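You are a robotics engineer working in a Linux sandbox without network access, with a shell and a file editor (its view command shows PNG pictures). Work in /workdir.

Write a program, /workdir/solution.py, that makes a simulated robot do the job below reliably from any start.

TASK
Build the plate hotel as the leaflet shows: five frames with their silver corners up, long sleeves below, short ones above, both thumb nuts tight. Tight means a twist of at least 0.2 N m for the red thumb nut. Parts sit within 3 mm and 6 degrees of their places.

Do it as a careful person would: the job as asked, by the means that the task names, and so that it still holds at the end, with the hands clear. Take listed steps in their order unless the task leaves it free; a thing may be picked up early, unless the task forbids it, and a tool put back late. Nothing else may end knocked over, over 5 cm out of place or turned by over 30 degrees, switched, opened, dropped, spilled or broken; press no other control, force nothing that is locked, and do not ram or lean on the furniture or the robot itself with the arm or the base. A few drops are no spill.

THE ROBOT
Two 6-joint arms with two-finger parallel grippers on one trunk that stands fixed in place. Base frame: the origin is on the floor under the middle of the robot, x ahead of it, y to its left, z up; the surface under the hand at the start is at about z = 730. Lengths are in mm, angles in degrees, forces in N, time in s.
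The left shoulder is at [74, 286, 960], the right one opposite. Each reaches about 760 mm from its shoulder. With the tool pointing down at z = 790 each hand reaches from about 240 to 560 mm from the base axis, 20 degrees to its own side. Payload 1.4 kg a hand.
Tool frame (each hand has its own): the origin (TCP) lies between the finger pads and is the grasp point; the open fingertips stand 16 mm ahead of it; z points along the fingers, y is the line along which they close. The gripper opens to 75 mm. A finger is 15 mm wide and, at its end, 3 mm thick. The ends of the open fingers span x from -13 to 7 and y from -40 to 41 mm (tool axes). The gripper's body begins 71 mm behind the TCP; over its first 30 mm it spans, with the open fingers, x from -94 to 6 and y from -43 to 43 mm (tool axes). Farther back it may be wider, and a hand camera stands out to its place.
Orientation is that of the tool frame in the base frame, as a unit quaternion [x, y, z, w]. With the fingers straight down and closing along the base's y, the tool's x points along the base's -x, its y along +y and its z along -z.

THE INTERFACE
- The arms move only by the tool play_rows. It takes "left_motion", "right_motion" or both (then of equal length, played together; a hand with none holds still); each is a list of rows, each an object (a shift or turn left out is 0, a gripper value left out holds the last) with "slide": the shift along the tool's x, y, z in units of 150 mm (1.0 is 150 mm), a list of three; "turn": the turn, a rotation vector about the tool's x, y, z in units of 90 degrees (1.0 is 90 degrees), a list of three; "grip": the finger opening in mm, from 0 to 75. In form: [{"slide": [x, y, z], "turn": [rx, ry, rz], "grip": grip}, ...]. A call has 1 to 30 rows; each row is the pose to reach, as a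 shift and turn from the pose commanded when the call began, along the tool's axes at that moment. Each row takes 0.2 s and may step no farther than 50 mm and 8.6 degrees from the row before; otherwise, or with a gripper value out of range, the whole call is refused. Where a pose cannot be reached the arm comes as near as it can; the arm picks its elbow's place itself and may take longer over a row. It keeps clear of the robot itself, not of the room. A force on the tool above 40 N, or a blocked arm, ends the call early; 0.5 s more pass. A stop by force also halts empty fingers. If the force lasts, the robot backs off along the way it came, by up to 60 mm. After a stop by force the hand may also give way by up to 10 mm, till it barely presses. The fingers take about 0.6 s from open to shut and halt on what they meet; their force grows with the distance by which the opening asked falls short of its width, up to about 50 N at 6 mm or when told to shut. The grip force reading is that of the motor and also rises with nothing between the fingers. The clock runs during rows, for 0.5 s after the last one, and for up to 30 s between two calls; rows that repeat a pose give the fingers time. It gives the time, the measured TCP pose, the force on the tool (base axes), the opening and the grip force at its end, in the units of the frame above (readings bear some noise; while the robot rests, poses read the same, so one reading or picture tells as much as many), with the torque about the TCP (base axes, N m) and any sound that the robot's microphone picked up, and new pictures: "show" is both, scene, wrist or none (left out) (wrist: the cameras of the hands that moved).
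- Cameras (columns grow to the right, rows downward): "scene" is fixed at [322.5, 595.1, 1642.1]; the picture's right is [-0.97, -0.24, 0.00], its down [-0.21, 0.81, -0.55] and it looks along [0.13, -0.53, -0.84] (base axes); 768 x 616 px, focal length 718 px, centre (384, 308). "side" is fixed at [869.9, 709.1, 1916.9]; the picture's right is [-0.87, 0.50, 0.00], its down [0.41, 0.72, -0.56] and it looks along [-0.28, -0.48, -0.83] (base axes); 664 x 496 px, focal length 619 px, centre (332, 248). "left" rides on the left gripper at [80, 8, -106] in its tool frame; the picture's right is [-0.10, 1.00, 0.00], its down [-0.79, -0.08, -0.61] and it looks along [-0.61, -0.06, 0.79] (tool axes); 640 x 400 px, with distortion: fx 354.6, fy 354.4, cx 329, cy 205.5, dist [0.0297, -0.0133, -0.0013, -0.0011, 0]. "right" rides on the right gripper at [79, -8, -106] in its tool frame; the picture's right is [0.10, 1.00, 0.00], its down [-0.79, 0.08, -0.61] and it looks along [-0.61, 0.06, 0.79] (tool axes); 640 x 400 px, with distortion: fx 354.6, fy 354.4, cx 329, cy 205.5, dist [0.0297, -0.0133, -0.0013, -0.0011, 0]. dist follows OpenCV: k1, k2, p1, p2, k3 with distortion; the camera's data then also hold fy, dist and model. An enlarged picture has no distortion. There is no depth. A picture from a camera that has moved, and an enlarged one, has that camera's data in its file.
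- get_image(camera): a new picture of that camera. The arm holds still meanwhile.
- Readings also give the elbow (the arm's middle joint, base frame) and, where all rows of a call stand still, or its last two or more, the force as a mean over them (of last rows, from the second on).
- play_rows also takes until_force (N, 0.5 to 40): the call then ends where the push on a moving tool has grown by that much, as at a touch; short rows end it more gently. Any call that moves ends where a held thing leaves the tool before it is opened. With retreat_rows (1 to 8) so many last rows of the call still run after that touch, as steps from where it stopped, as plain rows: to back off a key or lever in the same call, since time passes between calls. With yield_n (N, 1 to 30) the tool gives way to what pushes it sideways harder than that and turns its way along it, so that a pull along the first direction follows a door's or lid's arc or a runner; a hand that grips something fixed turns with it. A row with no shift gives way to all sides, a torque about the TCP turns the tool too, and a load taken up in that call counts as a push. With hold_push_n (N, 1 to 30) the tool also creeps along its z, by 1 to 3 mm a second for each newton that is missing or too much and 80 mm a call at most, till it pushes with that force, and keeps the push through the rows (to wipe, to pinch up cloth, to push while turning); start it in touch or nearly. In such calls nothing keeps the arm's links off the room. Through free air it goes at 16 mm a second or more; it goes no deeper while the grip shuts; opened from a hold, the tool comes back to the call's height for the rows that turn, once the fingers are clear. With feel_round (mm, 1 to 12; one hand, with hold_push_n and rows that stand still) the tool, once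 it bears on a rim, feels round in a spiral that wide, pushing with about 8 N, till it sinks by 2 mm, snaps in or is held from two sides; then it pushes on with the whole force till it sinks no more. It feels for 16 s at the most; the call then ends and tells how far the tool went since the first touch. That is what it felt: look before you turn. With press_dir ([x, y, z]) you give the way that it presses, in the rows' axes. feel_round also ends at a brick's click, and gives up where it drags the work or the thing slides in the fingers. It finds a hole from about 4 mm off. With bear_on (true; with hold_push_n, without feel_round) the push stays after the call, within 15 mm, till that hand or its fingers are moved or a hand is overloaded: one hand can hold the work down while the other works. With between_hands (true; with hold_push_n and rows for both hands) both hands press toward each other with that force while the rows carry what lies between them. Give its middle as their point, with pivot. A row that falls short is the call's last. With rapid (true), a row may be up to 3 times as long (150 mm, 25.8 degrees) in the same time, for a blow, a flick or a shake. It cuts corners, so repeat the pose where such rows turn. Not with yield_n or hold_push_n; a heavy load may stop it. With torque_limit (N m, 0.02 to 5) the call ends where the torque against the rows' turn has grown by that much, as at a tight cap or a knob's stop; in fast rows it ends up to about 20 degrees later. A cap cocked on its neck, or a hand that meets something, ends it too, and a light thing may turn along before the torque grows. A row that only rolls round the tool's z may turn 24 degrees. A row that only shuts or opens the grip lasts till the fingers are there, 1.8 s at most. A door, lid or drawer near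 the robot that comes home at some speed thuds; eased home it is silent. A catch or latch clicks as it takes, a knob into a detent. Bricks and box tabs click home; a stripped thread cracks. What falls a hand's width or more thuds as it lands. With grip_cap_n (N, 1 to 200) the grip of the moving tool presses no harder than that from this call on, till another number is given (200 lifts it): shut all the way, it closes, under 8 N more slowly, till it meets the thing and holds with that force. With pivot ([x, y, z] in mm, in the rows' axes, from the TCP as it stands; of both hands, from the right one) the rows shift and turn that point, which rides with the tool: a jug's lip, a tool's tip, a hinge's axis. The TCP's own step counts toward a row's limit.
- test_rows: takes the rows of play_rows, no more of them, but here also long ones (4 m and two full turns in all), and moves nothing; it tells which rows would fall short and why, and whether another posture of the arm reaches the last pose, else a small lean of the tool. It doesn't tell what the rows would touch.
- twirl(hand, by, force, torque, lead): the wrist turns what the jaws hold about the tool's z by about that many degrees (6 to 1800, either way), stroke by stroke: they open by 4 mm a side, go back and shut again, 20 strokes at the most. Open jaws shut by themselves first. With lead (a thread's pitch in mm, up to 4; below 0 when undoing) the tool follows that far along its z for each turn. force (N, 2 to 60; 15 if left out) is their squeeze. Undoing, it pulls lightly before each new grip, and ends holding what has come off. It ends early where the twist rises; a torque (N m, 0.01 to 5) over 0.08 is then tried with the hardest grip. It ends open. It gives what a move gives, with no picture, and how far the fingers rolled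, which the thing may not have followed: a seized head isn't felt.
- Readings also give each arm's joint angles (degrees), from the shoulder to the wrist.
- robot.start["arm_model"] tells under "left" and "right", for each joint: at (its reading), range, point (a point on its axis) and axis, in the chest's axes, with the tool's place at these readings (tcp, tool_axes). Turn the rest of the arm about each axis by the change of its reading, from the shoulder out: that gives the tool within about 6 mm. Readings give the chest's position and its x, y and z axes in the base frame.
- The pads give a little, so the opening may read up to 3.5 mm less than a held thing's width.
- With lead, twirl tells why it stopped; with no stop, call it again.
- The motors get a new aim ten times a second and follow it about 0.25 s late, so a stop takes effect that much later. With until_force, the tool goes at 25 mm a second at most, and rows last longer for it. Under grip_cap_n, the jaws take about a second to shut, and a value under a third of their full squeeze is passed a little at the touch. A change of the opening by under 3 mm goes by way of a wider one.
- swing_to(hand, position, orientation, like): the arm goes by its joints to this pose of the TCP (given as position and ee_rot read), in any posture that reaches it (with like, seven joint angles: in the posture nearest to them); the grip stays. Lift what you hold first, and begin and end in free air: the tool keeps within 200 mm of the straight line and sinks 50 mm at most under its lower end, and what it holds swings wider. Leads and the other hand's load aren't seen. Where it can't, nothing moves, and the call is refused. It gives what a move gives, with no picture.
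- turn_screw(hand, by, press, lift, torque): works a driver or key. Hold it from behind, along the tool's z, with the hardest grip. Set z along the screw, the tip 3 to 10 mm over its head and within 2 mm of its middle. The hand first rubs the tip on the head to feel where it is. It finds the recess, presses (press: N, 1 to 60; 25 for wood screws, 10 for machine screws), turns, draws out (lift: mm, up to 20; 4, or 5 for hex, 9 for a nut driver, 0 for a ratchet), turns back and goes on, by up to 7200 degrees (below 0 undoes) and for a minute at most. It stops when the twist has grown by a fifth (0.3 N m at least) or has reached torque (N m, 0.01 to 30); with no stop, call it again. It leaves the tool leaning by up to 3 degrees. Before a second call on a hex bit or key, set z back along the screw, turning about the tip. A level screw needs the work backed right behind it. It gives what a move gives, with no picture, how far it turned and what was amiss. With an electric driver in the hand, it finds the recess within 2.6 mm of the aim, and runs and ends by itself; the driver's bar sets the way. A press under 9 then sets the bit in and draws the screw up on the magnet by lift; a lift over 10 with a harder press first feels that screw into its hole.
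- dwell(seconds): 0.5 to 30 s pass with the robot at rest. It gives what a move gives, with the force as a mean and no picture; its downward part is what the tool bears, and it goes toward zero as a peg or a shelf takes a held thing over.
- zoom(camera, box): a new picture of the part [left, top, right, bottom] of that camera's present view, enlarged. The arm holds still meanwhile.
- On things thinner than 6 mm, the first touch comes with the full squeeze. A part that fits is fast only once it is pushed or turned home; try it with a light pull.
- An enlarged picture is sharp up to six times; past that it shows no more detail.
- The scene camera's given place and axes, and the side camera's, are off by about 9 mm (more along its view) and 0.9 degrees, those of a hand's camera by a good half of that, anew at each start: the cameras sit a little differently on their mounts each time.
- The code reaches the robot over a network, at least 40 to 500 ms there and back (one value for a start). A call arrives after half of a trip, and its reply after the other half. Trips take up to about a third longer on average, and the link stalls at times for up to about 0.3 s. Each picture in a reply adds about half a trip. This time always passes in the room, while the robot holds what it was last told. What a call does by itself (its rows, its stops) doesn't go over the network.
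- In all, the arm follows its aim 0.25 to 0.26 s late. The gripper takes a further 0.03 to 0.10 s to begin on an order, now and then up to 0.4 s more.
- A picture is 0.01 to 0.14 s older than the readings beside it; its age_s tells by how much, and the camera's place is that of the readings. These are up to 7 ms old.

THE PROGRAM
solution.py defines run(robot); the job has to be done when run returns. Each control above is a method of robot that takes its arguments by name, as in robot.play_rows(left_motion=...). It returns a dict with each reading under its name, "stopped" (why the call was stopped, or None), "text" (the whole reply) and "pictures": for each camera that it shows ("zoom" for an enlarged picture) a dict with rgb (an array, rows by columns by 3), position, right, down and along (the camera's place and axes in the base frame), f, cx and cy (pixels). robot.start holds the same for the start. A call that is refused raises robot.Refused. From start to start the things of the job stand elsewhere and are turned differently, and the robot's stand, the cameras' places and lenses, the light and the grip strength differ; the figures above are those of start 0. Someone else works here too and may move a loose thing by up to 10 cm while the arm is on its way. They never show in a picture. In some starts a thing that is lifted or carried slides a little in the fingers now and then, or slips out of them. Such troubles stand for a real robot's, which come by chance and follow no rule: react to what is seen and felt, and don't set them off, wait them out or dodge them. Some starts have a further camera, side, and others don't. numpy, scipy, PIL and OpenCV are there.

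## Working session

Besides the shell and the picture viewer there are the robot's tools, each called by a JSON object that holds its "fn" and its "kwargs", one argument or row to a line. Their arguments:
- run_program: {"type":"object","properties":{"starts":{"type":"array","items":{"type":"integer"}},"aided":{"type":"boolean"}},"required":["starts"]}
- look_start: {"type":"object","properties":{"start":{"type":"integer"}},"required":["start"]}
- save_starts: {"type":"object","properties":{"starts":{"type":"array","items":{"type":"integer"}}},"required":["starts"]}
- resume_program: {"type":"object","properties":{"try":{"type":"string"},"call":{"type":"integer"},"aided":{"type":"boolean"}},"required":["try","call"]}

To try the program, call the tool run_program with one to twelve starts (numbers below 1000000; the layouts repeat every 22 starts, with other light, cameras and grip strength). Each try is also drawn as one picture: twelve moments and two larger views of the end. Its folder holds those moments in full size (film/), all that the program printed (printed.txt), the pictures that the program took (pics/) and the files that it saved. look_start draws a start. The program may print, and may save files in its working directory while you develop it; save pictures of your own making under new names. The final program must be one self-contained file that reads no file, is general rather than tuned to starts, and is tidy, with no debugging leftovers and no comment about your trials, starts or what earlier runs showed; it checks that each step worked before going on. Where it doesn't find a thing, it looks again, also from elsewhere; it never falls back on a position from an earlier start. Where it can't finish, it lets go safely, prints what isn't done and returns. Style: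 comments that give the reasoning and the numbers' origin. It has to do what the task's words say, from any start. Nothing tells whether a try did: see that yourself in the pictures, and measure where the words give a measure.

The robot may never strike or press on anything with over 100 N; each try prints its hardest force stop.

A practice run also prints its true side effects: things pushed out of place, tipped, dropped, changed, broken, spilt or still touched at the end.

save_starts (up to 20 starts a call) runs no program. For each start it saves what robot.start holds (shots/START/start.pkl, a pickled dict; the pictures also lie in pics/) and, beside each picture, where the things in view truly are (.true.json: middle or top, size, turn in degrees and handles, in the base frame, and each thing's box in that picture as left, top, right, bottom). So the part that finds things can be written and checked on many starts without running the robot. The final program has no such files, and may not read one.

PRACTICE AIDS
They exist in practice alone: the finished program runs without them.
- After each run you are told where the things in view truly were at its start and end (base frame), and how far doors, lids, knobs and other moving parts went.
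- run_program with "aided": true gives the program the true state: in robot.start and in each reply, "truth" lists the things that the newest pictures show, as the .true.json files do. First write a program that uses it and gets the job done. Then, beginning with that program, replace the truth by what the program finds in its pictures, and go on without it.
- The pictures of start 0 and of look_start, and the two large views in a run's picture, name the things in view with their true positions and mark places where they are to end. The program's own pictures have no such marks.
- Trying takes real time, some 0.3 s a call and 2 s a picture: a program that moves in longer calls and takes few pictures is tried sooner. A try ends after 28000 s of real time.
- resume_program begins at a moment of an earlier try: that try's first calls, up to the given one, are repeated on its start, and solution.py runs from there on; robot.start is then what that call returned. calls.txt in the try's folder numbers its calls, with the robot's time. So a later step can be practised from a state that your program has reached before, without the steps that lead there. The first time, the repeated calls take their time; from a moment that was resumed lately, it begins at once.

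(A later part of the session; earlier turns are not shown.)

```bash
cd /workdir; sed -n 286,424p dev/m6.py
```

```text
        """The sides whose rods are ready for the next part."""
        return [side for side in SIGN if self.top(side) <= self.top(OTHER[side])]

    def seat(self, kind, side, foot, azimuth=0.):
        """A part's pose on a side's rod, its foot so high above the table, held from this azimuth."""
        T = self.where(self.base()) @ pose([0, 0, foot], about(2, (self.end(side) < 0) * np.pi))
        return T if kind == 'frame' else pose(apply(T, [SPAN, 0, 0]), about(2, np.asarray(azimuth, float)))

    def postures(self, side, T):
        """Joint angles for tool poses, and a cost that grows toward the ends of reach and is endless beyond."""
        q, room = ik(side, T)
        read = q - self.x[self.slots[side, 'zero']]
        spare = np.minimum(read - LOW, HIGH - read).min(-1) / DEG
        cost = 150 / np.maximum(room, 1) + 40 / np.maximum(spare, 1) + 8 * q[..., 4] ** 2
        return q, np.where((room > 7) & (spare > 4) & (abs(q[..., 4]) < 65 * DEG), cost, np.inf)

    def cloud(self, side, q):
        """Balls of an arm with what it now holds."""
        part = self.held(side)
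        held = [] if part is None else [apply(inv(self.where(side)) @ self.where(part), part.shape.skin)]
        return balls(side, q, self.arms[side].opening, *held)

    def room_gaps(self, cloud):
        """Distances from the table and the trunk, and from the walls and the leaflet as they stand about the peg plate.

        The leaflet leans back from somewhere beyond 295 mm."""
        gaps = [cloud[..., 2] - TABLE, box_distance(cloud[..., :3], TRUNK) - 12]
        if self.room() is not None:
            x, y, z = apply(inv(self.room()), cloud[..., :3]).transpose(2, 0, 1)
            gaps += [488 - abs(y), np.maximum(295 + z / 5 - x, -90 - y)]
        return np.minimum((gaps - cloud[..., 3]).min(2), FAR)

    def gaps(self, cloud, but=(), arm=None):
        """Distances from each piece of the room, from each part that no hand holds, and from an arm as it stands."""
        gaps = [gap(cloud, *self.solid(p)) for p in self.parts if p.holder not in SIGN and p not in but]
        if self.wary:
            # What has just been lost may hang on the rods.
            gaps.append(gap(cloud, TOWER, self.where(self.base())))
        if arm:
            gaps.append(gap(cloud, Cloud(self.cloud(arm, self.joints(arm)[None])[0] + [0, 0, 0, 12])))
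        return np.array([*self.room_gaps(cloud), *gaps])

    def clearance(self, cloud, but=(), arm=None):
        return self.gaps(cloud, but, arm).min(0)

    def route(self, side, goal):
        """The shortest clear way to a posture, by a raised and drawn-in one near each end; None if there is none."""
        ends, stops = np.array([self.joints(side), goal]), []
        gaps = lambda q: self.gaps(self.cloud(side, q), arm=OTHER[side])
        moves = np.array(np.meshgrid([0, -50, -110, -190], [0, -70, 70], [0, 40, 90, 160, 250])).reshape(3, -1).T
        for q in ends:
            vias = pose(moves @ about(2, q[0]).T) @ fk(side, q)
            vias, cost = self.postures(side, np.r_[vias[1:], tool(vias[:, :3, 3], q[0], 25 * DEG)])
            vias = vias[np.isfinite(cost)]
            stops.append(np.r_[[q], vias[gaps(vias).min(0) > 12]])
        # An end that seems to overlap one thing gives no licence to touch another.
        least, tips = gaps(ends), fk(side, ends)[:, :3, 3]
        least = np.minimum(least, least.min(0).clip(4))[:, None]

        @lru_cache(None)
        def shortfall(a, b):
            """The way should keep 22 mm clear, except near its ends, where it must only not come closer."""
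            q = paced(side, np.array([a, b]), 14.)
            wanted = (least - 2 + .25 * norm(fk(side, q)[:, None, :3, 3] - tips)).min(2).clip(None, 22)
            return ((wanted - gaps(q)) / wanted.clip(4)).max()

        paths = np.stack(np.broadcast_arrays(ends[0], stops[0][:, None], stops[1], goal), 2).reshape(-1, 4, 6)
        paths = paths[norm(np.diff(paths, axis=1) * [2, 2, 1.5, 1, 1, .7]).sum(1).argsort()[:2500]]
        for leeway in (0, .4, .8):
            for path in paths:
                if all(shortfall(tuple(path[i]), tuple(path[i + 1])) <= leeway for i in (0, 2, 1)):
                    return path
        return None

    def headroom(self, part):
        """How far a part has to go straight up to be clear of the rods; 0 if it is not among them."""
        X = apply(inv(self.where(self.base())) @ self.where(part), part.shape.skin)
        among = (TOWER.distance(X) < 1) & (X[:, 2] > SHAPES['base'].height)
        return among.any() * (ROD_TOP + 15 - X[:, 2].min())

    def astray(self, part):
        """Whether a part is a frame that lies on its head, steeply aslant or on the hotel."""
        return part.kind == 'frame' and (self.where(part)[2, 2] < .95 or self.headroom(part) > 0)

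    def stances(self, part, side):
        """The poses that a part may be taken to stand at, as it looks alike in all of them."""
        T, middle = self.where(part), self.middle(part)
        if part.kind == 'frame':
            return T @ pose(R=about(2, np.array([0, np.pi])))
        if abs(T[2, 2]) < .7:
            turn = about(2, np.arctan2(T[1, 2], T[0, 2])) @ about(1, np.pi / 2)
            turns = np.array([turn, turn @ about(2 if part.kind == 'nut' else 0, np.pi)])
        else:
            azimuths = bearing(side, middle)[1] + np.arange(-105, 106, 15) * DEG
            turns = about(2, azimuths) @ about(1, np.pi * (T[2, 2] < 0))
        # The pads set a part straight that leans a little toward one of them; otherwise the hand has to lean with it.
        x, y, z = (T[:3, 2] @ turns).T
        turns = (turns @ about(1, np.arctan(x / z)))[abs(y) < .25]
        return pose(middle - part.shape.height / 2 * turns[..., 2], turns)

    def holds(self, part):
        """All ways in which a hand can reach a loose part without meeting anything fixed, the cheapest first.

        A hand arrives within about 3 mm, so a loose part that is nearer than that to it is in its way."""
        out, astray = [], self.astray(part)
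        lifts = np.linspace(0, max(self.headroom(part), HOVER), 5)[1:] if astray else []
        for side in SIGN:
            every = self.stances(part, side)
            pitches = [None if astray else pitch_of(T) for T in every]
            for pitch in set(pitches):
                stances = every[[p == pitch for p in pitches]]
                for grasp in grasps(part.kind, side, pitch):
                    T = stances @ grasp.coming
                    way = [T, grasp.before(T, HOVER)] + [shifted(T, lift * UP) for lift in lifts]
                    q, cost = self.postures(side, np.array(way))
                    for i in np.flatnonzero(np.isfinite(cost.sum(0))):
                        out.append(Hold(part, side, grasp, stances[i], grasp.cost + cost[:, i].max(),
                                        balls(side, q[:, i], grasp.opening).reshape(-1, 4)))
        if not out:
            return []
        cloud = np.array([hold.cloud for hold in out])
        coming = cloud[:, :2 * cloud.shape[1] // (2 + len(lifts))]
        # A part that lies where the leaflet was thought to stand shows that it isn't there.
        fixed = np.minimum(self.room_gaps(cloud)[:3].min(0), gap(coming, part.shape, self.where(part)) + 3)
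        for other in self.parts:
            if other is not part and other.holder not in SIGN:
                # The fingertips may graze what a fallen frame lies on.
                gaps = gap(cloud + [0, 0, 4 * astray, 0], *self.solid(other))
                if other.kind == 'plate':
                    fixed = np.minimum(fixed, gaps)
                for i in np.flatnonzero(gaps < 12):
                    out[i].cost += 12 - max(gaps[i], 0)
                    if other.kind == 'base' or other.holder is not None:
                        out[i].shut_in |= gaps[i] < (1 if astray else 8)
                    elif gaps[i] < 3 and other.kind != 'plate':
                        out[i].blockers.append(other)
        for hold, least in zip(out, fixed):
            hold.failures = sum(map(hold.resembles, self.failed_holds))
            hold.cost += 2 * max(5 - least, 0) + 100 * len(hold.blockers) + 40 * hold.failures
```

```bash
cd /workdir; sed -n 1,345p dev/m7.py
```

```text
# ---------------------------------------------------------------- the job

# The leaflet's order, from the base up.
ORDER = ['frame', 'long', 'long'] * 2 + ['frame', 'short', 'short'] * 2 + ['frame', 'nut', 'nut']
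NAMES = {'plate': 'peg plate', 'base': 'base', 'frame': 'frame', 'long': 'long sleeve', 'short': 'short sleeve',
         'nut': 'thumb nut'}
# In kg, from how far the arms sag under them.
MASS = {'frame': .25, 'long': .02, 'short': .01, 'nut': .01}
# The force in N with which each hand has to pull for the base to slide, from how far the arms lag.
DRAG = 4.5
# The rods' pitch in mm, and how high a nut's foot is when its thread first bites; both were measured on the kit.
THREAD, BITE = 1.25, ROD_TOP - 5
# The twist in N m at which a nut counts as tight: the 0.2 that is asked for, and the reading's noise on top.
TIGHT = .28
# So many steps may pass without a part being fitted; a mishap counts four.
PATIENCE = 44
# Pad place, azimuth and tilt for the left hand: out of the other's way, and places to look over the table from.
PARKED = (320, 320, 1070), 0, 20
LOOKOUTS = [((400, 250, 900), 10, 5), ((420, 200, 1010), -35, 10), ((380, 330, 860), 25, 15),
            ((280, 170, 980), -60, -5), ((500, 300, 960), 0, 15), ((300, 380, 930), 50, -10),
            ((560, 200, 930), -60, 25), ((290, 200, 880), -85, 5)]


class Job(Rig):
    """The steps of the job.  Each checks its outcome, and raises a Mishap where that isn't as planned."""

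    def __init__(self, robot):
        super().__init__(robot)
        if hasattr(self, 'tight'): return  # DEV
        self.tight, self.hold, self.searched, self.turns = set(), None, False, list(SIGN)

    # -- looking

    def survey(self, camera, view=None):
        """Bring the belief up to date with a camera's picture.  Gives the parts that it showed."""
        view = view or self.look(camera)
        if camera in SIGN and self.world.held(camera) is None:
            self.world.see_fingers(view)
        seen = self.world.survey(view)
        show(self, view)  # DEV
        return seen

    def posture(self, side, place):
        """The joint angles for one of the named places, mirrored for the right hand."""
        (x, y, z), azimuth, tilt = place
        return ik(side, tool([x, y * SIGN[side], z], azimuth * SIGN[side] * DEG, tilt * DEG))[0]

    def park(self, *sides):
        for side in sides:
            self.travel(side, self.posture(side, PARKED))

    def look_from(self, side, place):
        """Look over the table from a lookout, if that is free."""
        q = self.posture(side, place)
        if self.world.clearance(balls(side, q[None], 75), arm=OTHER[side])[0] > 25:
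            self.travel(side, q, grip=75)
            self.survey(side)

    def get_ready(self):
        """Find the parts.  Seeing the same ones from several postures also shows how each arm's readings err."""
        world = self.world
        if world.parts: return resumed(self)  # DEV
        for side in SIGN:
            world.see_fingers(self.views[side])
        for camera in sorted(self.views, key=lambda name: name in SIGN):
            world.survey(self.views[camera])
            show(self, self.views[camera])  # DEV
        self.park(*SIGN)
        for side in SIGN:
            for place in LOOKOUTS[:4]:
                self.look_from(side, place)
            self.park(side)
        for camera in self.views:
            self.survey(camera)

    def inspect(self, camera, points):
        """A close picture, from a hand, of some points at the hotel."""
        world = self.world
        self.travel(camera, world.viewpoint(camera, points, world.joints(OTHER[camera])), grip=75)
        world.loosen(world.base(), 1, 0, .5)
        view = self.look(camera)
        world.see(view, world.base())
        return view

    def find_on_rod(self, part, side, foot, least=.55):
        """Look for a part on a side's rod with its foot about so high.  Gives the height found, or None if lost."""
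        world = self.world
        world.put(part, world.seat(part.kind, side, foot), (.4, 1.5, .2, .3), world.base())
        for camera in (OTHER[side], side):
            view = self.inspect(camera, apply(world.where(part), part.shape.marks))
            before = world.x.copy(), world.P.copy()
            seen, height = world.see(view, part, least).taken, world.where(part)[2, 3] - TABLE
            show(self, view, 'confirm')  # DEV
            say('  found at', height, foot, seen)  # DEV
            # The bare base looks much like a frame that lies 7 mm or more too low.
            if seen and abs(height - foot) < 4.5:
                return height
            world.x, world.P = before
            world.distrust(camera)
        world.forget(part)
        return None

    def check_on_rod(self, part, side, foot):
        """The height at which a part is seen that has to be on a side's rod."""
        height = self.find_on_rod(part, side, foot)
        if height is None:
            self.world.lose(part)
            raise Mishap('the %s is not seen at its place on the rod' % NAMES[part.kind])
        return height

    def find_on_tip(self, part, side):
        """Look for a part that has come to rest on a side's rod tip.  It counts as loose, to be fetched off.

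        A frame may also hang with one hole on its rod, where that jams: 5 to 10 degrees down."""
        world = self.world
        perch = lambda lean: world.seat(part.kind, side, ROD_TOP - 2 - SPAN * abs(lean)) @ pose(R=about(1, lean))
        for camera in (OTHER[side], side):
            view = self.inspect(camera, apply(perch(0), part.shape.marks))
            for lean in (0, -4, 4, -8, 8):
                world.put(part, perch(lean * DEG * (part.kind == 'frame')), (3, 2.5, 1.5, 2))
                if world.see(view, part, .7).taken:
                    show(self, view, 'tip')  # DEV
                    say('  perched', untwist(inv(perch(0)) @ world.where(part)))  # DEV
                    return
            show(self, view, 'tip')  # DEV
            world.forget(part)

    def find_astray(self):
        """Whether a look from all round finds a fallen frame off its seat.

        It may lie aslant or on other dark parts, where no single view tells its pose."""
        world, part = self.world, Part('frame')
        points = np.r_[world.fallen['frame'][:2], TABLE] + corners(-80, 80, -80, 80, 0, 100)
        self.park(*SIGN)
        sights = [world.sight(self.zoom(camera, points, 110)) for camera in self.views if camera not in SIGN]
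        for side in SIGN:
            for close in (False, True, True):
                busy = world.joints(OTHER[side])
                self.travel(side, world.viewpoint(side, points, busy) if close else self.posture(side, LOOKOUTS[1]),
                            grip=75)
                view = self.look(side)
                self.survey(side, view)
                sights.append(world.sight(view))
                world.distrust(side)
            self.park(side)
        T = world.fallen_frame(sights) if 'frame' in world.missing() else None
        if T is None:
            return False
        world.failed_views, side = [], world.due()[0]
        holes = apply(inv(world.seat('frame', side, world.top(side))) @ T, [(-SPAN, 0, 9), (SPAN, 0, 9)])
        if norm(abs(holes) - [SPAN, 0, 9]).max() < 9 and self.find_on_rod(part, side, world.top(side)) is not None:
            return False
        world.put(part, T, (3, 3, 2, 3))
        part.votes = 2
        return True

    def search(self, kind):
        """Look for what is missing: at the rods, where a part may have slipped on, then all over the table."""
        world, self.searched = self.world, True
        if kind in world.fallen:
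            # What made the part fall may have pushed the base, too.
            world.base().votes = 1
            for side in SIGN:
                self.look_from(side, LOOKOUTS[1])
        if 'frame' in world.fallen and 'frame' in world.missing() and self.find_astray():
            return
        if kind in world.fallen:
            for side in world.due()[:1 if kind == 'frame' else 2]:
                # From one end, the bare base's edges can pass for three fifths of a frame's outline.
                least = .7 if kind == 'frame' and not world.stack() else .55
                if kind in world.missing():
                    self.find_on_rod(Part(kind), side, BITE if kind == 'nut' else world.top(side), least)
                if kind in world.missing():
                    self.find_on_tip(Part(kind), side)
        for place, side in product(LOOKOUTS, SIGN):
            if world.missing():
                self.look_from(side, place)
            for camera in set(self.views) - set(SIGN) if world.missing() else ():
                self.survey(camera)

    # -- taking and setting down

    def pinch(self, hold):
        """Shut a hand on a part, after a last look from just above.  Gives the tool pose that it was to have."""
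        world, part, side, grasp, self.hold = self.world, hold.part, hold.side, hold.grasp, hold
        say('take', part.kind, side, hold.stance[:3, 3], 'cost', hold.cost, 'tilt', np.arccos(-(hold.stance @ grasp.coming)[2, 2]) / DEG, 'width', grasp.width, 'pitch', pitch_of(hold.stance), grasp.use, grasp.opening)  # DEV
        self.park(OTHER[side])
        self.travel(side, ik(side, grasp.before(hold.pose, HOVER))[0], grip=grasp.opening)
        world.loosen(part, 3, .3, 3, .3)
        view = self.look(side)
        # Against the dark hotel a frame shows too few edges for one view to overrule the look from all round.
        plain = part.kind != 'frame' or world.headroom(part) == 0
        if part not in self.survey(side, view) and (plain or part not in world.parts):
            world.disbelieve(part)
            raise Mishap('the %s is not where it was' % NAMES[part.kind])
        if plain and part.kind in ('frame', 'nut') and world.turned_over(view, part):
            raise Mishap('the %s lies the other way up' % NAMES[part.kind])
        stance = min(world.stances(part, side), key=lambda T: norm(norm((T - hold.stance)[:3, :3])))
        if norm(stance[:3, 3] - hold.stance[:3, 3]) > 12 or abs(stance - hold.stance)[:3, :3].max() > .2:
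            raise Mishap('the %s has been moved' % NAMES[part.kind])
        hold.stance, T = stance, stance @ grasp.coming
        hold.pose = T
        self.go(side, grasp.before(T, 9), 20)
        self.go(side, T, 5)
        # A finger that touches a standing sleeve 4 mm before the other would tip it over; a frame just slides.
        weights = np.diag([.4, .4, .75] if part.kind == 'frame' else [.6, .85, .7]) @ about(2, -yaw_of(T))
        if self.trim(side, T, [PAD], 1.2, 4, weights) > 3.5:
            raise Mishap('the fingers do not get round the %s' % NAMES[part.kind])
        # To tow a frame, the pads needn't lie flat on it.
        if not (self.shut([side], grasp.width) or grasp.use == 'tow' and self.arms[side].opening > 12):
            say('  shut', self.arms[side].opening)  # DEV
            part.votes = 1
            raise Mishap('the fingers missed the %s' % NAMES[part.kind])
        say('  shut', self.arms[side].opening, self.reply[side + '_gripper_force'])  # DEV
        return T

    def take(self, hold, goal=None):
        """Pick a part up, and measure how it sits in the hand.  After a mishap it goes back, or on to its goal."""
        world, part, side, grasp, T = self.world, hold.part, hold.side, hold.grasp, self.pinch(hold)
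        hold.stance = hold.stance if goal is None else goal
        # The fingers centre the part between them; along their pads it stays where it stood.
        off = (apply(inv(world.where(side)), apply(T, PAD)) - PAD) * [1, 0, 1]
        world.put(part, world.where(side) @ pose(off) @ inv(grasp.held), self.unsure(part, 1), side)
        self.arms[side].load = MASS[part.kind] * GRAVITY, part.rest[:3, 3]
        self.go(side, shifted(T, 15 * UP), 8)
        self.rise(side, HOVER - 15, 20)
        self.check_hold(side, grasp.width)

    def tow(self, hold):
        """Slide a frame nearer that lies too far off to be lifted."""
        T, shift = self.pinch(hold), self.world.towing(hold)
        say('tow', shift)  # DEV
        self.go(hold.side, shifted(T, shift + UP), 8, free=False)
        self.grip([hold.side], hold.grasp.opening)
        self.world.put(hold.part, shifted(hold.stance, shift), (8, .1, 8, .05))
        self.rise(hold.side, HOVER, 18)
        self.survey(hold.side)

    @staticmethod
    def unsure(part, times):
        """Doubt about a held part's pose.  A frame is held by one end, so a small turn moves its middle."""
        return np.array([2.5, 2.5, 1.5, 2] if part.kind == 'frame' else [1.2, 1.2, 2, 2]) * times

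    def check_hold(self, side, width):
        """Look at a held part.  It may have slid, so the search is wider than the doubt about it."""
        world, part = self.world, self.world.held(side)
        view = self.look(side)
        world.loosen(part, *self.unsure(part, .5))
        if self.grips(side, width) and not world.see(view, part).taken:
            world.loosen(part, *self.unsure(part, 3))
            if not world.see(view, part).taken:
                show(self, view)  # DEV
                raise Mishap('the %s is not seen in the hand' % NAMES[part.kind])
        show(self, view)  # DEV
        if not self.grips(side, width):
            raise Mishap('the %s has slipped out' % NAMES[part.kind])
        return view

    def placing(self, side, T):
        """The tool pose that has the held part at T."""
        return T @ inv(self.world.where(self.world.held(side))) @ self.world.where(side)

    def let_go(self, side, opening, T, doubt, holder=None):
        """Open a hand; what it held is expected to come to rest at T."""
        part = self.world.held(side)
        self.arms[side].load = NO_LOAD
        self.grip([side], opening)
        self.world.put(part, T, doubt, holder)

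    def set_down(self, side, T, opening):
        """Put the held part at T.  If it is among the rods it first goes straight up, over their tips."""
        world, part = self.world, self.world.held(side)
        if world.headroom(part) > 0:
            self.rise(side, world.headroom(part), 12)
        self.travel(side, ik(side, self.placing(side, shifted(T, HOVER * UP)))[0])
        self.go(side, self.placing(side, shifted(T, 7 * UP)), 18)
        self.go(side, self.placing(side, shifted(T, -1.5 * UP)), 3, free=False)
        if leans(part, T):
            self.let_go(side, opening, toppled(T), (15, .3, 10, .3))
            self.go(side, backed(world.where(side), T), 5, free=False)
        else:
            self.let_go(side, opening, toppled(T) if part.kind == 'frame' else T, (4, .3, 4, .3))
        self.rise(side, HOVER, 18)
        self.survey(side)

    def fetch(self, part, sides, keep):
        """Put a part where it is out of the way and easy to take; what hinders that goes first."""
        world = self.world
        for _ in range(3):
            holds = world.fetching(part)
            if not holds or not holds[0].blockers:
                break
            part, sides, keep = holds[0].blockers[0], SIGN, keep + [(Cloud(holds[0].cloud), np.eye(4))]
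        if holds and holds[0].grasp.use == 'tow' and not holds[0].blockers:
            return self.tow(holds[0])
        holds = [hold for hold in holds if hold.grasp.use != 'tow']
        # A nut that has fallen over is first stood up, by quarter turns, for whichever hand.
        sides = SIGN if part.kind == 'nut' and world.where(part)[2, 2] < .7 else sides
        for hold, ending in world.endings(holds):
            T = world.spot(hold, ending, sides, keep)
            if T is not None:
                say('fetch to', T[:3, 3], yaw_of(T) / DEG, np.arccos(T[2, 2]) / DEG)  # DEV
                self.take(hold, T)
                return self.set_down(hold.side, T, hold.grasp.opening)
        # It may have been seen wrongly, so it is looked for anew; or the base may leave more room elsewhere.
        world.forget(part)
        world.failed_sites.append(world.site)
        raise Mishap('a %s cannot be fetched' % NAMES[part.kind])

    def drag(self, way, hauls):
        """Slide the base to its working place by its rods.  At over 2 kg it is too heavy to lift at full reach."""
        world, base = self.world, self.world.base()
        say('drag', way[0, :3, 3], yaw_of(way[0]) / DEG, way[-1, :3, 3], yaw_of(way[-1]) / DEG, [(h.pad, round(h.tilt / DEG), round(h.aside / DEG)) for h in hauls])  # DEV
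        for haul in hauls:
            self.travel(haul.side, ik(haul.side, haul.poses(way[0], 45))[0], grip=40)
            world.loosen(base, 2, 0, 1)
            self.survey(haul.side)
        now = world.where(world.base())
        if abs(now - way[0])[:3, 3].max() > 8 or abs(wrap(yaw_of(now) - yaw_of(way[0]))) > .1:
            raise Mishap('the base has been moved')
        self.together({haul.side: haul.poses(now[None]) for haul in hauls}, 12)
        if not self.shut(SIGN, 2 * ROD_RADIUS, 30):
            raise Mishap('the fingers missed a rod')
        # The arms are soft, so each is led by the force that its rod takes, and each leg starts from where they got to.
        for goal in way[[2, 4, 6, 8, 8]]:
            turn = wrap(yaw_of(goal) - yaw_of(now))
            moves = [((goal - now) @ haul.pad)[:3] for haul in hauls]
            if norm(moves).max() > 7:
                for haul, move in zip(hauls, moves):
                    self.arms[haul.side].load = -DRAG * move / norm(moves).max(), PAD
                self.together({haul.side: haul.poses(sweep(now, goal, turn)[1:]) for haul in hauls}, 9, free=False)
                a, b = (apply(world.where(haul.side), PALM) for haul in sorted(hauls, key=lambda haul: haul.pad[0]))
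                now = flat(*(a + b)[:2] / 2, np.arctan2(*(b - a)[1::-1]))
                world.put(base, now, (5, .1, 3, .05))
                say('  dragged', (goal - now)[:3, 3], wrap(yaw_of(goal) - yaw_of(now)) / DEG, a, b)  # DEV
        for arm in self.arms.values():
            arm.load = NO_LOAD
        self.together({haul.side: haul.poses(now[None]) for haul in hauls}, 9, free=False)
        self.grip(SIGN, 40)
        self.together({haul.side: haul.poses(now[None], 45) for haul in hauls}, 15)
        for side in SIGN:
            self.survey(side)
```

```bash
cd /workdir; sed -n 346,670p dev/m7.py; cat dev/m0.py
```

```text
    # -- threading

    def measure_at_rod(self, side, width, points):
        """Measure the held part against the rods, from its own hand and, across that, from the other.

        Tells whether the other hand's enlarged picture showed the part with a rod, or a nut with the frame under it."""
        world, part, base, other = self.world, self.world.held(side), self.world.base(), OTHER[side]
        served = SIGN if part.kind == 'frame' else [side]
        # A rod is thin and may be mistaken for the gap beside it, so what is stacked right under it goes first.
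        cues = [base] + list(dict.fromkeys(p for s in SIGN for p in world.threaded(s)[-1:]))
        rod = lambda s: world.see_rod(view, base, world.end(s), max(world.top(s), ROD_TOP - 70)).taken
        world.loosen(base, .7, 0, .3)
        view = self.check_hold(side, width)
        for cue in cues:
            world.see(view, cue, .7)
        rod(side)
        show(self, view, 'rod')  # DEV
        view = self.look(other)
        for cue in cues + [part]:
            world.see(view, cue, .7)
        show(self, view, 'obs')  # DEV
        view = self.zoom(other, points, 15)
        seen = world.see(view, part).taken
        landmarks = [world.see(view, cue, .7).taken for cue in cues if part.kind == 'nut'] + [rod(s) for s in served]
        show(self, view, 'zoom')  # DEV
        return seen and any(landmarks)

    def drop_on(self, side, holes, tips):
        """Lower the held part so that its holes take the rods' tips.  Tells whether they did."""
        world, part = self.world, self.world.held(side)
        off = lambda: apply(world.where(part), holes) - tips
        # A part that has missed stops on a tip, or 3 mm lower on the thread's shoulder.  A nut drops only 5 mm in all.
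        wanted, enough = (4, 2.7) if part.kind == 'nut' else (6.5, 6)
        self.sink(side, off()[:, 2].max() + (7 if part.kind == 'nut' else 11))
        for hole in np.resize(holes, (2 * len(holes), 3)):
            say('   sank', off().ravel(), self.arms[side].lag() / DEG)  # DEV
            if off()[:, 2].max() > -wanted and norm(off()[:, :2]).max() < 5:
                self.jiggle(side, apply(inv(world.where(side)) @ world.where(part), hole))
        say('  sunk', off().ravel(), self.arms[side].lag() / DEG)  # DEV
        return off()[:, 2].max() < -enough and norm(off()[:, :2]).max() < 7

    def thread(self, side, grasp):
        """Put the held part on its rod, or a frame on both, and follow it down as far as the hand can."""
        world, part, other = self.world, self.world.held(side), OTHER[side]
        kind, holes = part.kind, np.array([(SPAN, 0, 0), (-SPAN, 0, 0)] if part.kind == 'frame' else [(0., 0, 0)])
        held = lambda: inv(world.where(part)) @ world.where(side)
        cost, azimuth = world.threading(kind, side, held(), grasp.width)
        if cost == np.inf:
            raise Mishap('the %s sits badly in the hand' % NAMES[kind])
        at = lambda foot: world.seat(kind, side, foot, azimuth) @ held()
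        tips = lambda: apply(world.seat(kind, side, ROD_TOP, azimuth), holes)
        points = np.concatenate([tips() + h * UP for h in (-30, -10, 8)] + [
            apply(world.seat(kind, side, ROD_TOP + 7, azimuth), part.shape.marks)])

        def lined_up():
            """Measure and trim in turn.  The chamfers catch a rod from 2.5 mm off; the trim may use half of that."""
            for _ in range(4):
                if not self.measure_at_rod(side, grasp.width, points):
                    return False
                before = apply(world.where(part), holes)
                left = self.trim(side, at(ROD_TOP + 7), apply(inv(held()), holes), .8, 4, np.diag([1, 1, .2]))
                say('  left', left, 'moved', norm(apply(world.where(part), holes) - before).max())  # DEV
                if left < 1.3 and norm(apply(world.where(part), holes) - before).max() < 6:
                    break
            return left < 2.5

        self.travel(side, ik(side, at(ROD_TOP + 24))[0])
        for _ in range(4):
            self.travel(other, world.viewpoint(other, points, ik(side, at(ROD_TOP + 7))[0]), grip=75)
            self.go(side, at(ROD_TOP + 8), 8)
            if lined_up() and self.drop_on(side, holes, tips()):
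                break
            self.rise(side, 18 + (tips() - apply(world.where(part), holes))[:, 2].max(), 8)
            self.take_charge(side)
            world.distrust(other)
        else:
            raise Mishap('the %s does not go on its rod' % NAMES[kind])
        opening, grip, seat = grasp.width + 14, held(), world.top(side)
        if kind == 'nut':
            # A first turn, with a light push, starts the thread, so that the nut can't wobble when it is let go.
            turned = np.clip(world.stroke(side, grip)[1], azimuth - 60 * DEG, azimuth)
            self.park(other)
            self.shut([side], grasp.width, 20)
            self.turn(side, grip, BITE - 2, azimuth, turned, free=False)
            self.let_go(side, opening, world.seat(kind, side, BITE), (.4, 1.5, .2, .3), world.base())
            self.turn(side, grip, BITE, turned, azimuth)
            return self.rise(side, 25, 15)
        foot = world.depth(side, grip, kind, azimuth, opening)
        self.go(side, at(foot), 12, free=False)
        say('  down to', foot, 'seat', seat, world.where(part)[2, 3] - TABLE, self.arms[side].strain() / DEG)  # DEV
        self.let_go(side, opening, world.seat(kind, side, seat), (.4, .3, .2, .3), world.base())
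        self.go(side, world.seat(kind, side, ROD_TOP + 12, azimuth) @ grip, 20, free=False)
        self.check_on_rod(part, side, seat)

    # -- the nuts

    def turn(self, side, held, foot, a, b, **options):
        """Swing a hand round its rod from one azimuth to another, as if it held a nut with its foot so high."""
        path = ik(side, self.world.seat('nut', side, foot, np.linspace(a, b, 25)) @ held)[0]
        self.follow({side: paced(side, path, 30.)}, **options)

    def screw(self, nut, side):
        """Turn a nut down stroke by stroke, till the twist on it is high enough.

        twirl would need the tool upright over the rod, which is out of reach."""
        world, seat, width = self.world, self.world.top(side) - nut.shape.height, 2 * nut.shape.radius
        # A steeper hand grips the nut better, a flatter one has longer strokes.
        held = max((holding((3, 0, 14.5), 0, tilt * DEG) for tilt in (22, 30, 38, 46, 52)),
                   key=lambda held: np.ptp(world.stroke(side, held)) - 1.6 * np.arccos(-held[2, 2]))
        first, last = world.stroke(side, held)
        if first - last < 30 * DEG:
            raise Mishap('the %s hand has no room to turn its nut' % side)
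        here = middle = (first + last) / 2
        foot = max(world.where(nut)[2, 3] - TABLE, seat)
        say('screw', side, first / DEG, last / DEG, foot, np.arccos(-held[2, 2]) / DEG)  # DEV

        def hover():
            self.park(OTHER[side])
            self.travel(side, ik(side, world.seat('nut', side, foot + 28, middle) @ held)[0], grip=width + 15)

        hover()
        world.loosen(world.base(), 1, 0, .5)
        view = self.look(side)
        self.survey(side, view)
        if not world.see(view, nut).taken:
            self.check_on_rod(nut, side, foot)
            hover()
        show(self, view, 'nut')  # DEV
        foot = max(world.where(nut)[2, 3] - TABLE, seat)
        self.go(side, world.seat('nut', side, foot, middle) @ held, 10)

        def swing(azimuth, **options):
            """Turn the hand to an azimuth.  Gives the torque about the rod that is read there."""
            nonlocal here
            self.turn(side, held, foot, here, azimuth, **options)
            here = azimuth
            return self.reply[side + '_wrist_torque'][2]

        def stroke(azimuths, squeeze, limit):
            """Grip, turn piece by piece till the twist passes the limit, and let go.

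            Gives the last twist, and whether the pads slid."""
            nonlocal foot
            swing(azimuths[0])
            goal = world.seat('nut', side, foot, here) @ held
            say('  pad off', apply(held @ inv(goal) @ world.where(side), PAD) - apply(held, PAD), 'room', ik(side, goal)[1])  # DEV
            if norm(apply(world.where(side), PAD) - apply(goal, PAD)) > 4:
                self.go(side, goal, 5)
            if not self.shut([side], width, squeeze):
                raise Mishap('the fingers missed the thumb nut')
            axis = lambda: (world.where(side) @ inv(held))[:2, 3]
            gripped = axis()
            for azimuth in azimuths[1:]:
                twist = swing(azimuth, free=False) - zero
                # Pads that slide round a fast nut roll the hand aside, and off the nut after some 10 mm.
                slid = norm(axis() - gripped) > 5.5
                say('  turned', foot, azimuth / DEG, self.arms[side].opening, self.reply[side + '_gripper_force'], axis() - gripped, untwist(inv(world.seat('nut', side, foot, here)) @ world.where(side) @ inv(held))[:3], 'twist', twist, zero, nut_truth(self, side) if len(azimuths) > 2 else '')  # DEV
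                if twist > limit or slid:
                    break
            # The pads give and creep, so the nut follows only nine tenths of a stroke.
            foot = max(foot - .9 * THREAD * (azimuths[0] - here) / (2 * np.pi), seat)
            world.put(nut, world.seat('nut', side, foot), (.3, 1, 0, .3), world.base())
            self.grip([side], width + 15)
            return twist, slid

        # Once the nut is down the twist grows by 0.007 N m a degree, so it is read every 30 degrees, at last every 10.
        long = np.linspace(first, last, 2 + int((first - last) / (30.1 * DEG)))
        short = middle + np.linspace(15, -15, 4) * DEG
        # The joints' friction shows in the torque that is read, so a stroke with open fingers gives its zero.
        zero = np.mean([swing(azimuth) for azimuth in short][1:])
        # Long strokes with a light grip run the nut down, short firm ones tighten it.
        # The pads slip at 0.012 N m for each newton, so the thread can't be stripped.
        # Two firm strokes in a row have to pass TIGHT, so that one stray reading doesn't end the work.
        resisted, confirmed = False, 0
        for _ in range(12 + int(3 * np.pi * (foot + 1 - seat) / THREAD / (first - last))):
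            twist, slid = stroke(short, 40, TIGHT) if resisted else stroke(long, 20, TIGHT / 2)
            confirmed = (confirmed + 1) * (resisted and twist > TIGHT)
            resisted = slid or twist > TIGHT / 2
            if confirmed == 2:
                break
        else:
            raise Mishap('the thumb nut does not get tight')
        swing(middle)
        self.rise(side, 30, 15)
        if self.check_on_rod(nut, side, seat) > seat + 2.5:
            raise Mishap('the thumb nut is not seen down on the frame')
        self.tight.add(side)

    # -- the whole

    def step(self):
        """Do the next thing: search, tighten a nut, make room, move the base, fetch a part or fit one."""
        world, self.hold = self.world, None
        self.survey('scene')
        for arm in self.arms.values():
            # Rows are shifts from the last command, so an error in that would stay; each step starts afresh.
            arm.astray = True
        kind = ORDER[min(len(world.stack()), len(ORDER) - 1)]
        if world.missing() and not self.searched:
            return self.search(kind)
        for owed, count in world.owed.items():
            if world.count(owed) < count:
                raise Mishap('a %s that has gone astray is not to be found' % NAMES[owed])
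        world.wary = False
        for side in set(SIGN) - self.tight:
            for part in world.threaded(side):
                if part.kind == 'nut':
                    return self.screw(part, side)
        for needed in (*SINGLE, kind):
            if not world.loose(needed):
                raise Mishap('no %s is to be found' % NAMES[needed])
        way, hauls, chores = world.station()
        keep = [(YARD, T) for T in (way[::2] if hauls else way[:1])]
        for part in world.loose('frame'):
            # A frame that only lies on its head can wait till there is more room on the table.
            if world.headroom(part) > 0 or leans(part, world.where(part)):
                # What the frame has fallen on may come to light.
                self.searched = False
                return self.fetch(part, SIGN, keep)
        world.owed = {}
        if chores:
            return self.fetch(chores[0], SIGN, keep)
        if hauls:
            return self.drag(way, hauls)
        best = {(part, side): world.best_hold(part, side) for part in world.loose(kind) for side in SIGN}
        # Of parts that come in pairs, each arm takes first what the other could not use.
        worth = lambda part, side: (min(best[part, side][0], 200) + norm(world.middle(part) - root(side)) / 50
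                                    - (kind != 'frame') * min(best[part, OTHER[side]][0], 200) / 3)
        part, side = min(product(world.loose(kind), world.due()), key=lambda pair: worth(*pair))
        hold = best[part, side][1]
        if hold is None:
            return self.fetch(part, [side], keep)
        if hold.blockers:
            return self.fetch(hold.blockers[0], SIGN, keep + [(Cloud(hold.cloud), np.eye(4))])
        self.take(hold)
        self.thread(side, hold.grasp)

    def recover(self):
        """Get both hands free and empty: a part that is still held goes back to where it was taken."""
        world = self.world
        for side, arm in self.arms.items():
            if world.held(side) and arm.opening < 9:
                world.lose(world.held(side))
            if not world.held(side):
                arm.load = NO_LOAD
            self.take_charge(side)
            if not world.held(side) and arm.opening < 50:
                self.grip([side], arm.opening + 18)
        for side, arm in self.arms.items():
            if world.held(side):
                self.park(OTHER[side])
                self.set_down(side, self.hold.stance, arm.opening + 18)
        # One arm may be in the other's way, so they take turns at going first.
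        self.turns.reverse()
        self.park(*self.turns)

    def attempt(self, action):
        """Whether an action went without a mishap.  Whatever went wrong, the hands are still to be brought clear."""
        try:
            action()
            return True
        except Exception as mishap:
            if not isinstance(mishap, (Mishap, self.robot.Refused)): import traceback; say('CRASH', traceback.format_exc())  # DEV
            print('At %.0f s: %s.' % (self.reply['t'], mishap))
            say('MISHAP', mishap)  # DEV
            self.world.failed_holds += [self.hold] if self.hold and action == self.step else []
            self.searched = False
            return False

    def lower(self, side):
        """Bring what a hand holds straight down till it rests on something."""
        world = self.world
        part = world.held(side)
        height = apply(world.where(part), part.shape.skin)[:, 2].min() - TABLE
        self.go(side, shifted(world.where(side), -height * UP), 10, free=False, until_force=15)

    def build(self):
        """Step on till both nuts are tight or patience runs out, then leave the hands empty and clear."""
        world = self.world
        progress = lambda: len(world.stack()) + len(self.tight)
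        fine, patience = self.attempt(self.get_ready), PATIENCE
        while len(self.tight) < 2 and patience > 0:
            keep_state(self, fine)  # DEV
            before = progress()
            fine = self.attempt(self.step if fine else self.recover)
            patience -= 1 if fine else 4
            if progress() > before:
                patience, world.failed_views, world.failed_sites, world.mirages = PATIENCE, [], [], []
        if not self.attempt(self.recover):
            for side in SIGN:
                if world.held(side):
                    self.attempt(lambda: self.lower(side))
                    self.attempt(lambda: self.grip([side], 75))
                    world.lose(world.held(side))
            self.attempt(self.recover)

    def report(self):
        """Print what isn't done."""
        undone = ['%s (part %d of %d) not fitted' % (NAMES[kind], i + 1, len(ORDER))
                  for i, kind in enumerate(ORDER) if i >= len(self.world.stack())]
        undone += ['%s thumb nut not tight' % side for side in SIGN if side not in self.tight]
        if undone:
            print('Not done: %s.' % '; '.join(undone))
        else:
            print('The plate hotel is built and both thumb nuts are tight.')


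def run(robot):
    job = Job(counted(robot)); hooked(job)  # DEV
    try:  # DEV
        job.build()  # DEV
        job.report()  # DEV
    except SystemExit:  # DEV
        pass  # DEV
    finally:  # DEV
        finish(job)  # DEV
    return  # DEV
    job = Job(robot)
    job.build()
    job.report()
"""Builds the plate hotel: five frames with sleeves between them on the base's two rods, and two tight thumb nuts.

The holes leave the rods well under a millimetre of play, while the arms' readings are off by several millimetres
and degrees.  So nothing is put on a rod by the readings alone:

* Each part's known outline is fitted to the edges in the pictures.  One Kalman filter turns these fits into the
  poses of all parts and into the errors of the arms and the cameras (Belief, World).
* Each arm serves the rod on its own side, while the other arm's camera watches from across.  A part that an arm
  cannot take is first put where it can, and a base that stands out of reach is slid nearer (Planner).
* The joints are soft and stick, so each is led past its friction, and the last millimetres are trimmed (Arm, Rig).
* Each step begins from what is seen then and ends with a look at what it did.  After a mishap the hands are
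  emptied and brought clear, what is missing is searched for, and the step is planned anew (Job).

Lengths are in mm, angles in radians unless they are multiplied by DEG, poses are 4 x 4 matrices in the base frame.
"""
```

```bash
cd /workdir/runs; for d in 036* 037* 038* 039*; do f=$d/say.txt; [ -f $f ] || f=$d/printed.txt; echo "== $d"; grep -a -B1 -A1 'fetch to' $f | grep -a -B1 'rescue' | cut -c1-170 | head -8; done 2>/dev/null | head -120; grep -n 'turned_over\|leans\|toppled\|backed\|landings\|upturned' /workdir/dev/m[1-7].py
```

```text
== 036_start3083
== 036_start3088
== 036_start3090
== 036_start3105
== 036_start3110
== 036_start3112
== 036_start3127
== 036_start3132
== 036_start3134
== 036_start3149
== 036_start3154
== 036_start3156
== 037_start2205
== 037_start3083
== 037_start3088
 121.7 fetch to [ 400. -300.  730.] -105.0 0.0
 121.7 take frame right [584.87 -18.72 944.89] cost 4.32 tilt 50.11 width 47 pitch 0 rescue 65.0
== 037_start3090
== 037_start3105
 125.4 fetch to [460. 180. 730.] -75.0 0.0
 125.4 take frame right [500.66  -5.6  748.58] cost 12.76 tilt 35.02 width 47 pitch 0 rescue 65.0
== 037_start3110
 122.7 fetch to [ 400. -300.  730.] -105.0 0.0
 122.7 take frame right [582.21 -17.59 944.13] cost 6.45 tilt 44.67 width 47 pitch 0 rescue 65.0
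--
 179.3 fetch to [380.   300.   732.69] 90.0 10.0
 179.3 take frame left [582.71 -17.07 944.17] cost 5.04 tilt 54.69 width 47 pitch 0 rescue 65.0
--
 235.7 fetch to [ 380.   -360.    742.53] 19.37 15.0
 235.7 take frame left [582.8  -17.18 944.2 ] cost 12.95 tilt 85.3 width 6 pitch 0 rescue 24.0
== 037_start3112
 133.6 fetch to [380. 220. 748.] -75.0 180.0
 133.6 take frame right [497.74  -5.9  758.49] cost 2.99 tilt 40.95 width 47 pitch 180 rescue 65.0
--
 175.3 fetch to [ 400.   -240.    800.47] -0.0 72.77
 175.3 take frame left [380.1  224.46 747.97] cost 4.72 tilt 20.03 width 47 pitch 180 rescue 65.0
== 037_start3127
 312.9 fetch to [ 460. -420.  730.] -120.0 0.0
 312.9 take frame right [ 542.42 -113.66  747.16] cost 12.15 tilt 40.88 width 47 pitch 0 rescue 65.0
== 037_start3132
 321.5 fetch to [480. 260. 730.] 90.0 0.0
 321.5 take frame left [520.98  47.87 746.03] cost 6.33 tilt 26.52 width 47 pitch 0 rescue 65.0
== 037_start3149
 357.1 fetch to [ 460. -420.  730.] 60.0 0.0
 357.1 take frame right [ 507.28 -125.05  754.11] cost 7.54 tilt 48.77 width 47 pitch 0 rescue 65.0
--
 417.6 fetch to [ 460. -420.  730.] 60.0 0.0
 417.6 take frame right [ 507.28 -123.93  755.92] cost 17.65 tilt 29.15 width 47 pitch 0 rescue 65.0
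== 037_start3154
 414.8 fetch to [420. 240. 730.] -45.0 0.0
 414.8 take frame right [583.98 -20.5  943.79] cost 4.8 tilt 48.46 width 47 pitch 0 rescue 65.0
== 037_start3156
 409.2 fetch to [440.   220.   732.69] -105.0 10.0
 409.2 take frame left [546.18 -56.33 872.8 ] cost 4.39 tilt 84.98 width 47 pitch 270 rescue 65.0
== 038_start3110
 124.1 fetch to [ 400. -300.  730.] -105.0 0.0
 124.1 take frame right [582.53 -18.17 943.55] cost 6.82 tilt 44.14 width 47 pitch 0 rescue 65.0
== 038_start3149
 273.3 fetch to [ 460. -420.  730.] 60.0 0.0
 273.3 take frame right [ 495.92 -123.1   760.53] cost 20.03 tilt 50.36 width 47 pitch 0 rescue 65.0
--
 305.5 fetch to [460. 180. 730.] 105.0 0.0
 305.5 take frame left [ 496.5 -124.   756.4] cost 35.01 tilt 49.61 width 16 pitch 0 rescue 34.0
--
 424.2 fetch to [440. 180. 730.] 75.0 0.0
 424.2 take frame left [ 494.55 -126.69  760.48] cost 13.94 tilt 48.21 width 47 pitch 0 rescue 65.0
== 038_start32
== 038_start3200
  49.8 fetch to [440.  240.  802.1] -57.12 77.69
  49.8 take frame left [380.4  236.46 748.01] cost 16.95 tilt 20.01 width 47 pitch 180 rescue 65.0
== 038_start3201
  48.3 fetch to [320. 260. 748.] 90.0 180.0
  48.3 take frame left [331.99 233.96 748.02] cost 1.47 tilt 0.01 width 47 pitch 180 rescue 65.0
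== 038_start3203
  43.1 fetch to [440.  240.  802.1] -57.12 77.69
  43.1 take frame left [385.12 215.94 747.99] cost 13.12 tilt 20.0 width 47 pitch 180 rescue 65.0
== 038_start3206
  49.3 fetch to [520.   440.   796.58] 147.93 76.53
  49.3 take frame left [389.64 314.83 748.  ] cost 8.51 tilt 20.0 width 47 pitch 180 rescue 65.0
== 038_start52
== 038_start54
 171.7 fetch to [380. 220. 730.] -75.0 0.0
 171.7 take frame right [566.47   2.59 931.31] cost 2.62 tilt 54.26 width 47 pitch 0 rescue 65.0
== 039_start3200
  48.2 fetch to [360. 200. 748.] 75.0 180.0
  48.2 take frame left [380.13 236.37 748.01] cost 1.77 tilt 0.01 width 47 pitch 180 rescue 65.0
== 039_start3201
  46.8 fetch to [320. 260. 748.] 90.0 180.0
  46.8 take frame left [332.02 233.86 748.02] cost 1.47 tilt 0.01 width 47 pitch 180 rescue 65.0
== 039_start3203
  42.2 fetch to [380. 260. 748.] 90.0 180.0
  42.2 take frame left [385.31 215.99 747.99] cost 1.92 tilt 0.0 width 47 pitch 180 rescue 65.0
== 039_start3206
  48.1 fetch to [360. 320. 748.] -90.0 180.0
  48.1 take frame left [389.81 314.75 748.  ] cost 1.97 tilt 0.01 width 47 pitch 180 rescue 65.0
== 039_start3208
  52.5 fetch to [ 620.  -120.   797.5] 60.0 66.01
  52.5 take frame left [316.84 306.95 748.  ] cost 8.04 tilt 28.0 width 47 pitch 180 rescue 65.0
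--
 130.9 fetch to [ 540. -400.  748.] 180.0 180.0
 130.9 take frame right [591.7  -91.81 748.  ] cost 6.78 tilt 35.0 width 47 pitch 180 rescue 65.0
== 039_start3211
  48.5 fetch to [260. 260. 748.] 90.0 180.0
  48.5 take frame left [273.16 282.71 748.03] cost 3.17 tilt 20.0 width 47 pitch 180 rescue 65.0
/workdir/dev/m3.py:170:def upturned(kind):
/workdir/dev/m5.py:262:    def turned_over(self, view, part):
/workdir/dev/m5.py:266:                       for turn in (np.eye(4), upturned(part.kind)))
/workdir/dev/m5.py:269:            self.put(part, self.where(part) @ upturned(part.kind), (5, 2, 2, 2))
/workdir/dev/m5.py:297:        fits = [settle(sights, shifted(T, under) @ turn) for turn in (np.eye(4), upturned('frame'))]
/workdir/dev/m6.py:150:            ways = [*product(spots, (np.eye(4), upturned(kind))), *product(
/workdir/dev/m6.py:182:def toppled(T):
/workdir/dev/m6.py:191:def leans(part, T):
/workdir/dev/m6.py:196:def backed(T, lean):
/workdir/dev/m6.py:208:def landings(side, grasp):
/workdir/dev/m6.py:211:    No hand can turn a frame right over, but leaning by over 23 degrees it topples the way that it leans.
/workdir/dev/m6.py:243:            return pitch == 0 and any(T[2, 2] > 0 for _, T in landings(self.side, self.grasp))
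/workdir/dev/m6.py:311:        The leaflet leans back from somewhere beyond 295 mm."""
/workdir/dev/m6.py:381:        # The pads set a part straight that leans a little toward one of them; otherwise the hand has to lean with it.
/workdir/dev/m6.py:477:            options = [(hold.cost + cost, hold, T) for hold in holds for cost, T in landings(hold.side, hold.grasp)]
/workdir/dev/m6.py:497:        resting = toppled(ending) if part.kind == 'frame' else ending
/workdir/dev/m6.py:502:        q, cost = self.postures(side, np.array([tools, backed(tools, ending)] if leans(part, ending) else [tools]))
/workdir/dev/m7.py:198:        if plain and part.kind in ('frame', 'nut') and world.turned_over(view, part):
/workdir/dev/m7.py:280:        if leans(part, T):
/workdir/dev/m7.py:281:            self.let_go(side, opening, toppled(T), (15, .3, 10, .3))
/workdir/dev/m7.py:282:            self.go(side, backed(world.where(side), T), 5, free=False)
/workdir/dev/m7.py:284:            self.let_go(side, opening, toppled(T) if part.kind == 'frame' else T, (4, .3, 4, .3))
/workdir/dev/m7.py:561:            if world.headroom(part) > 0 or leans(part, world.where(part)):
```

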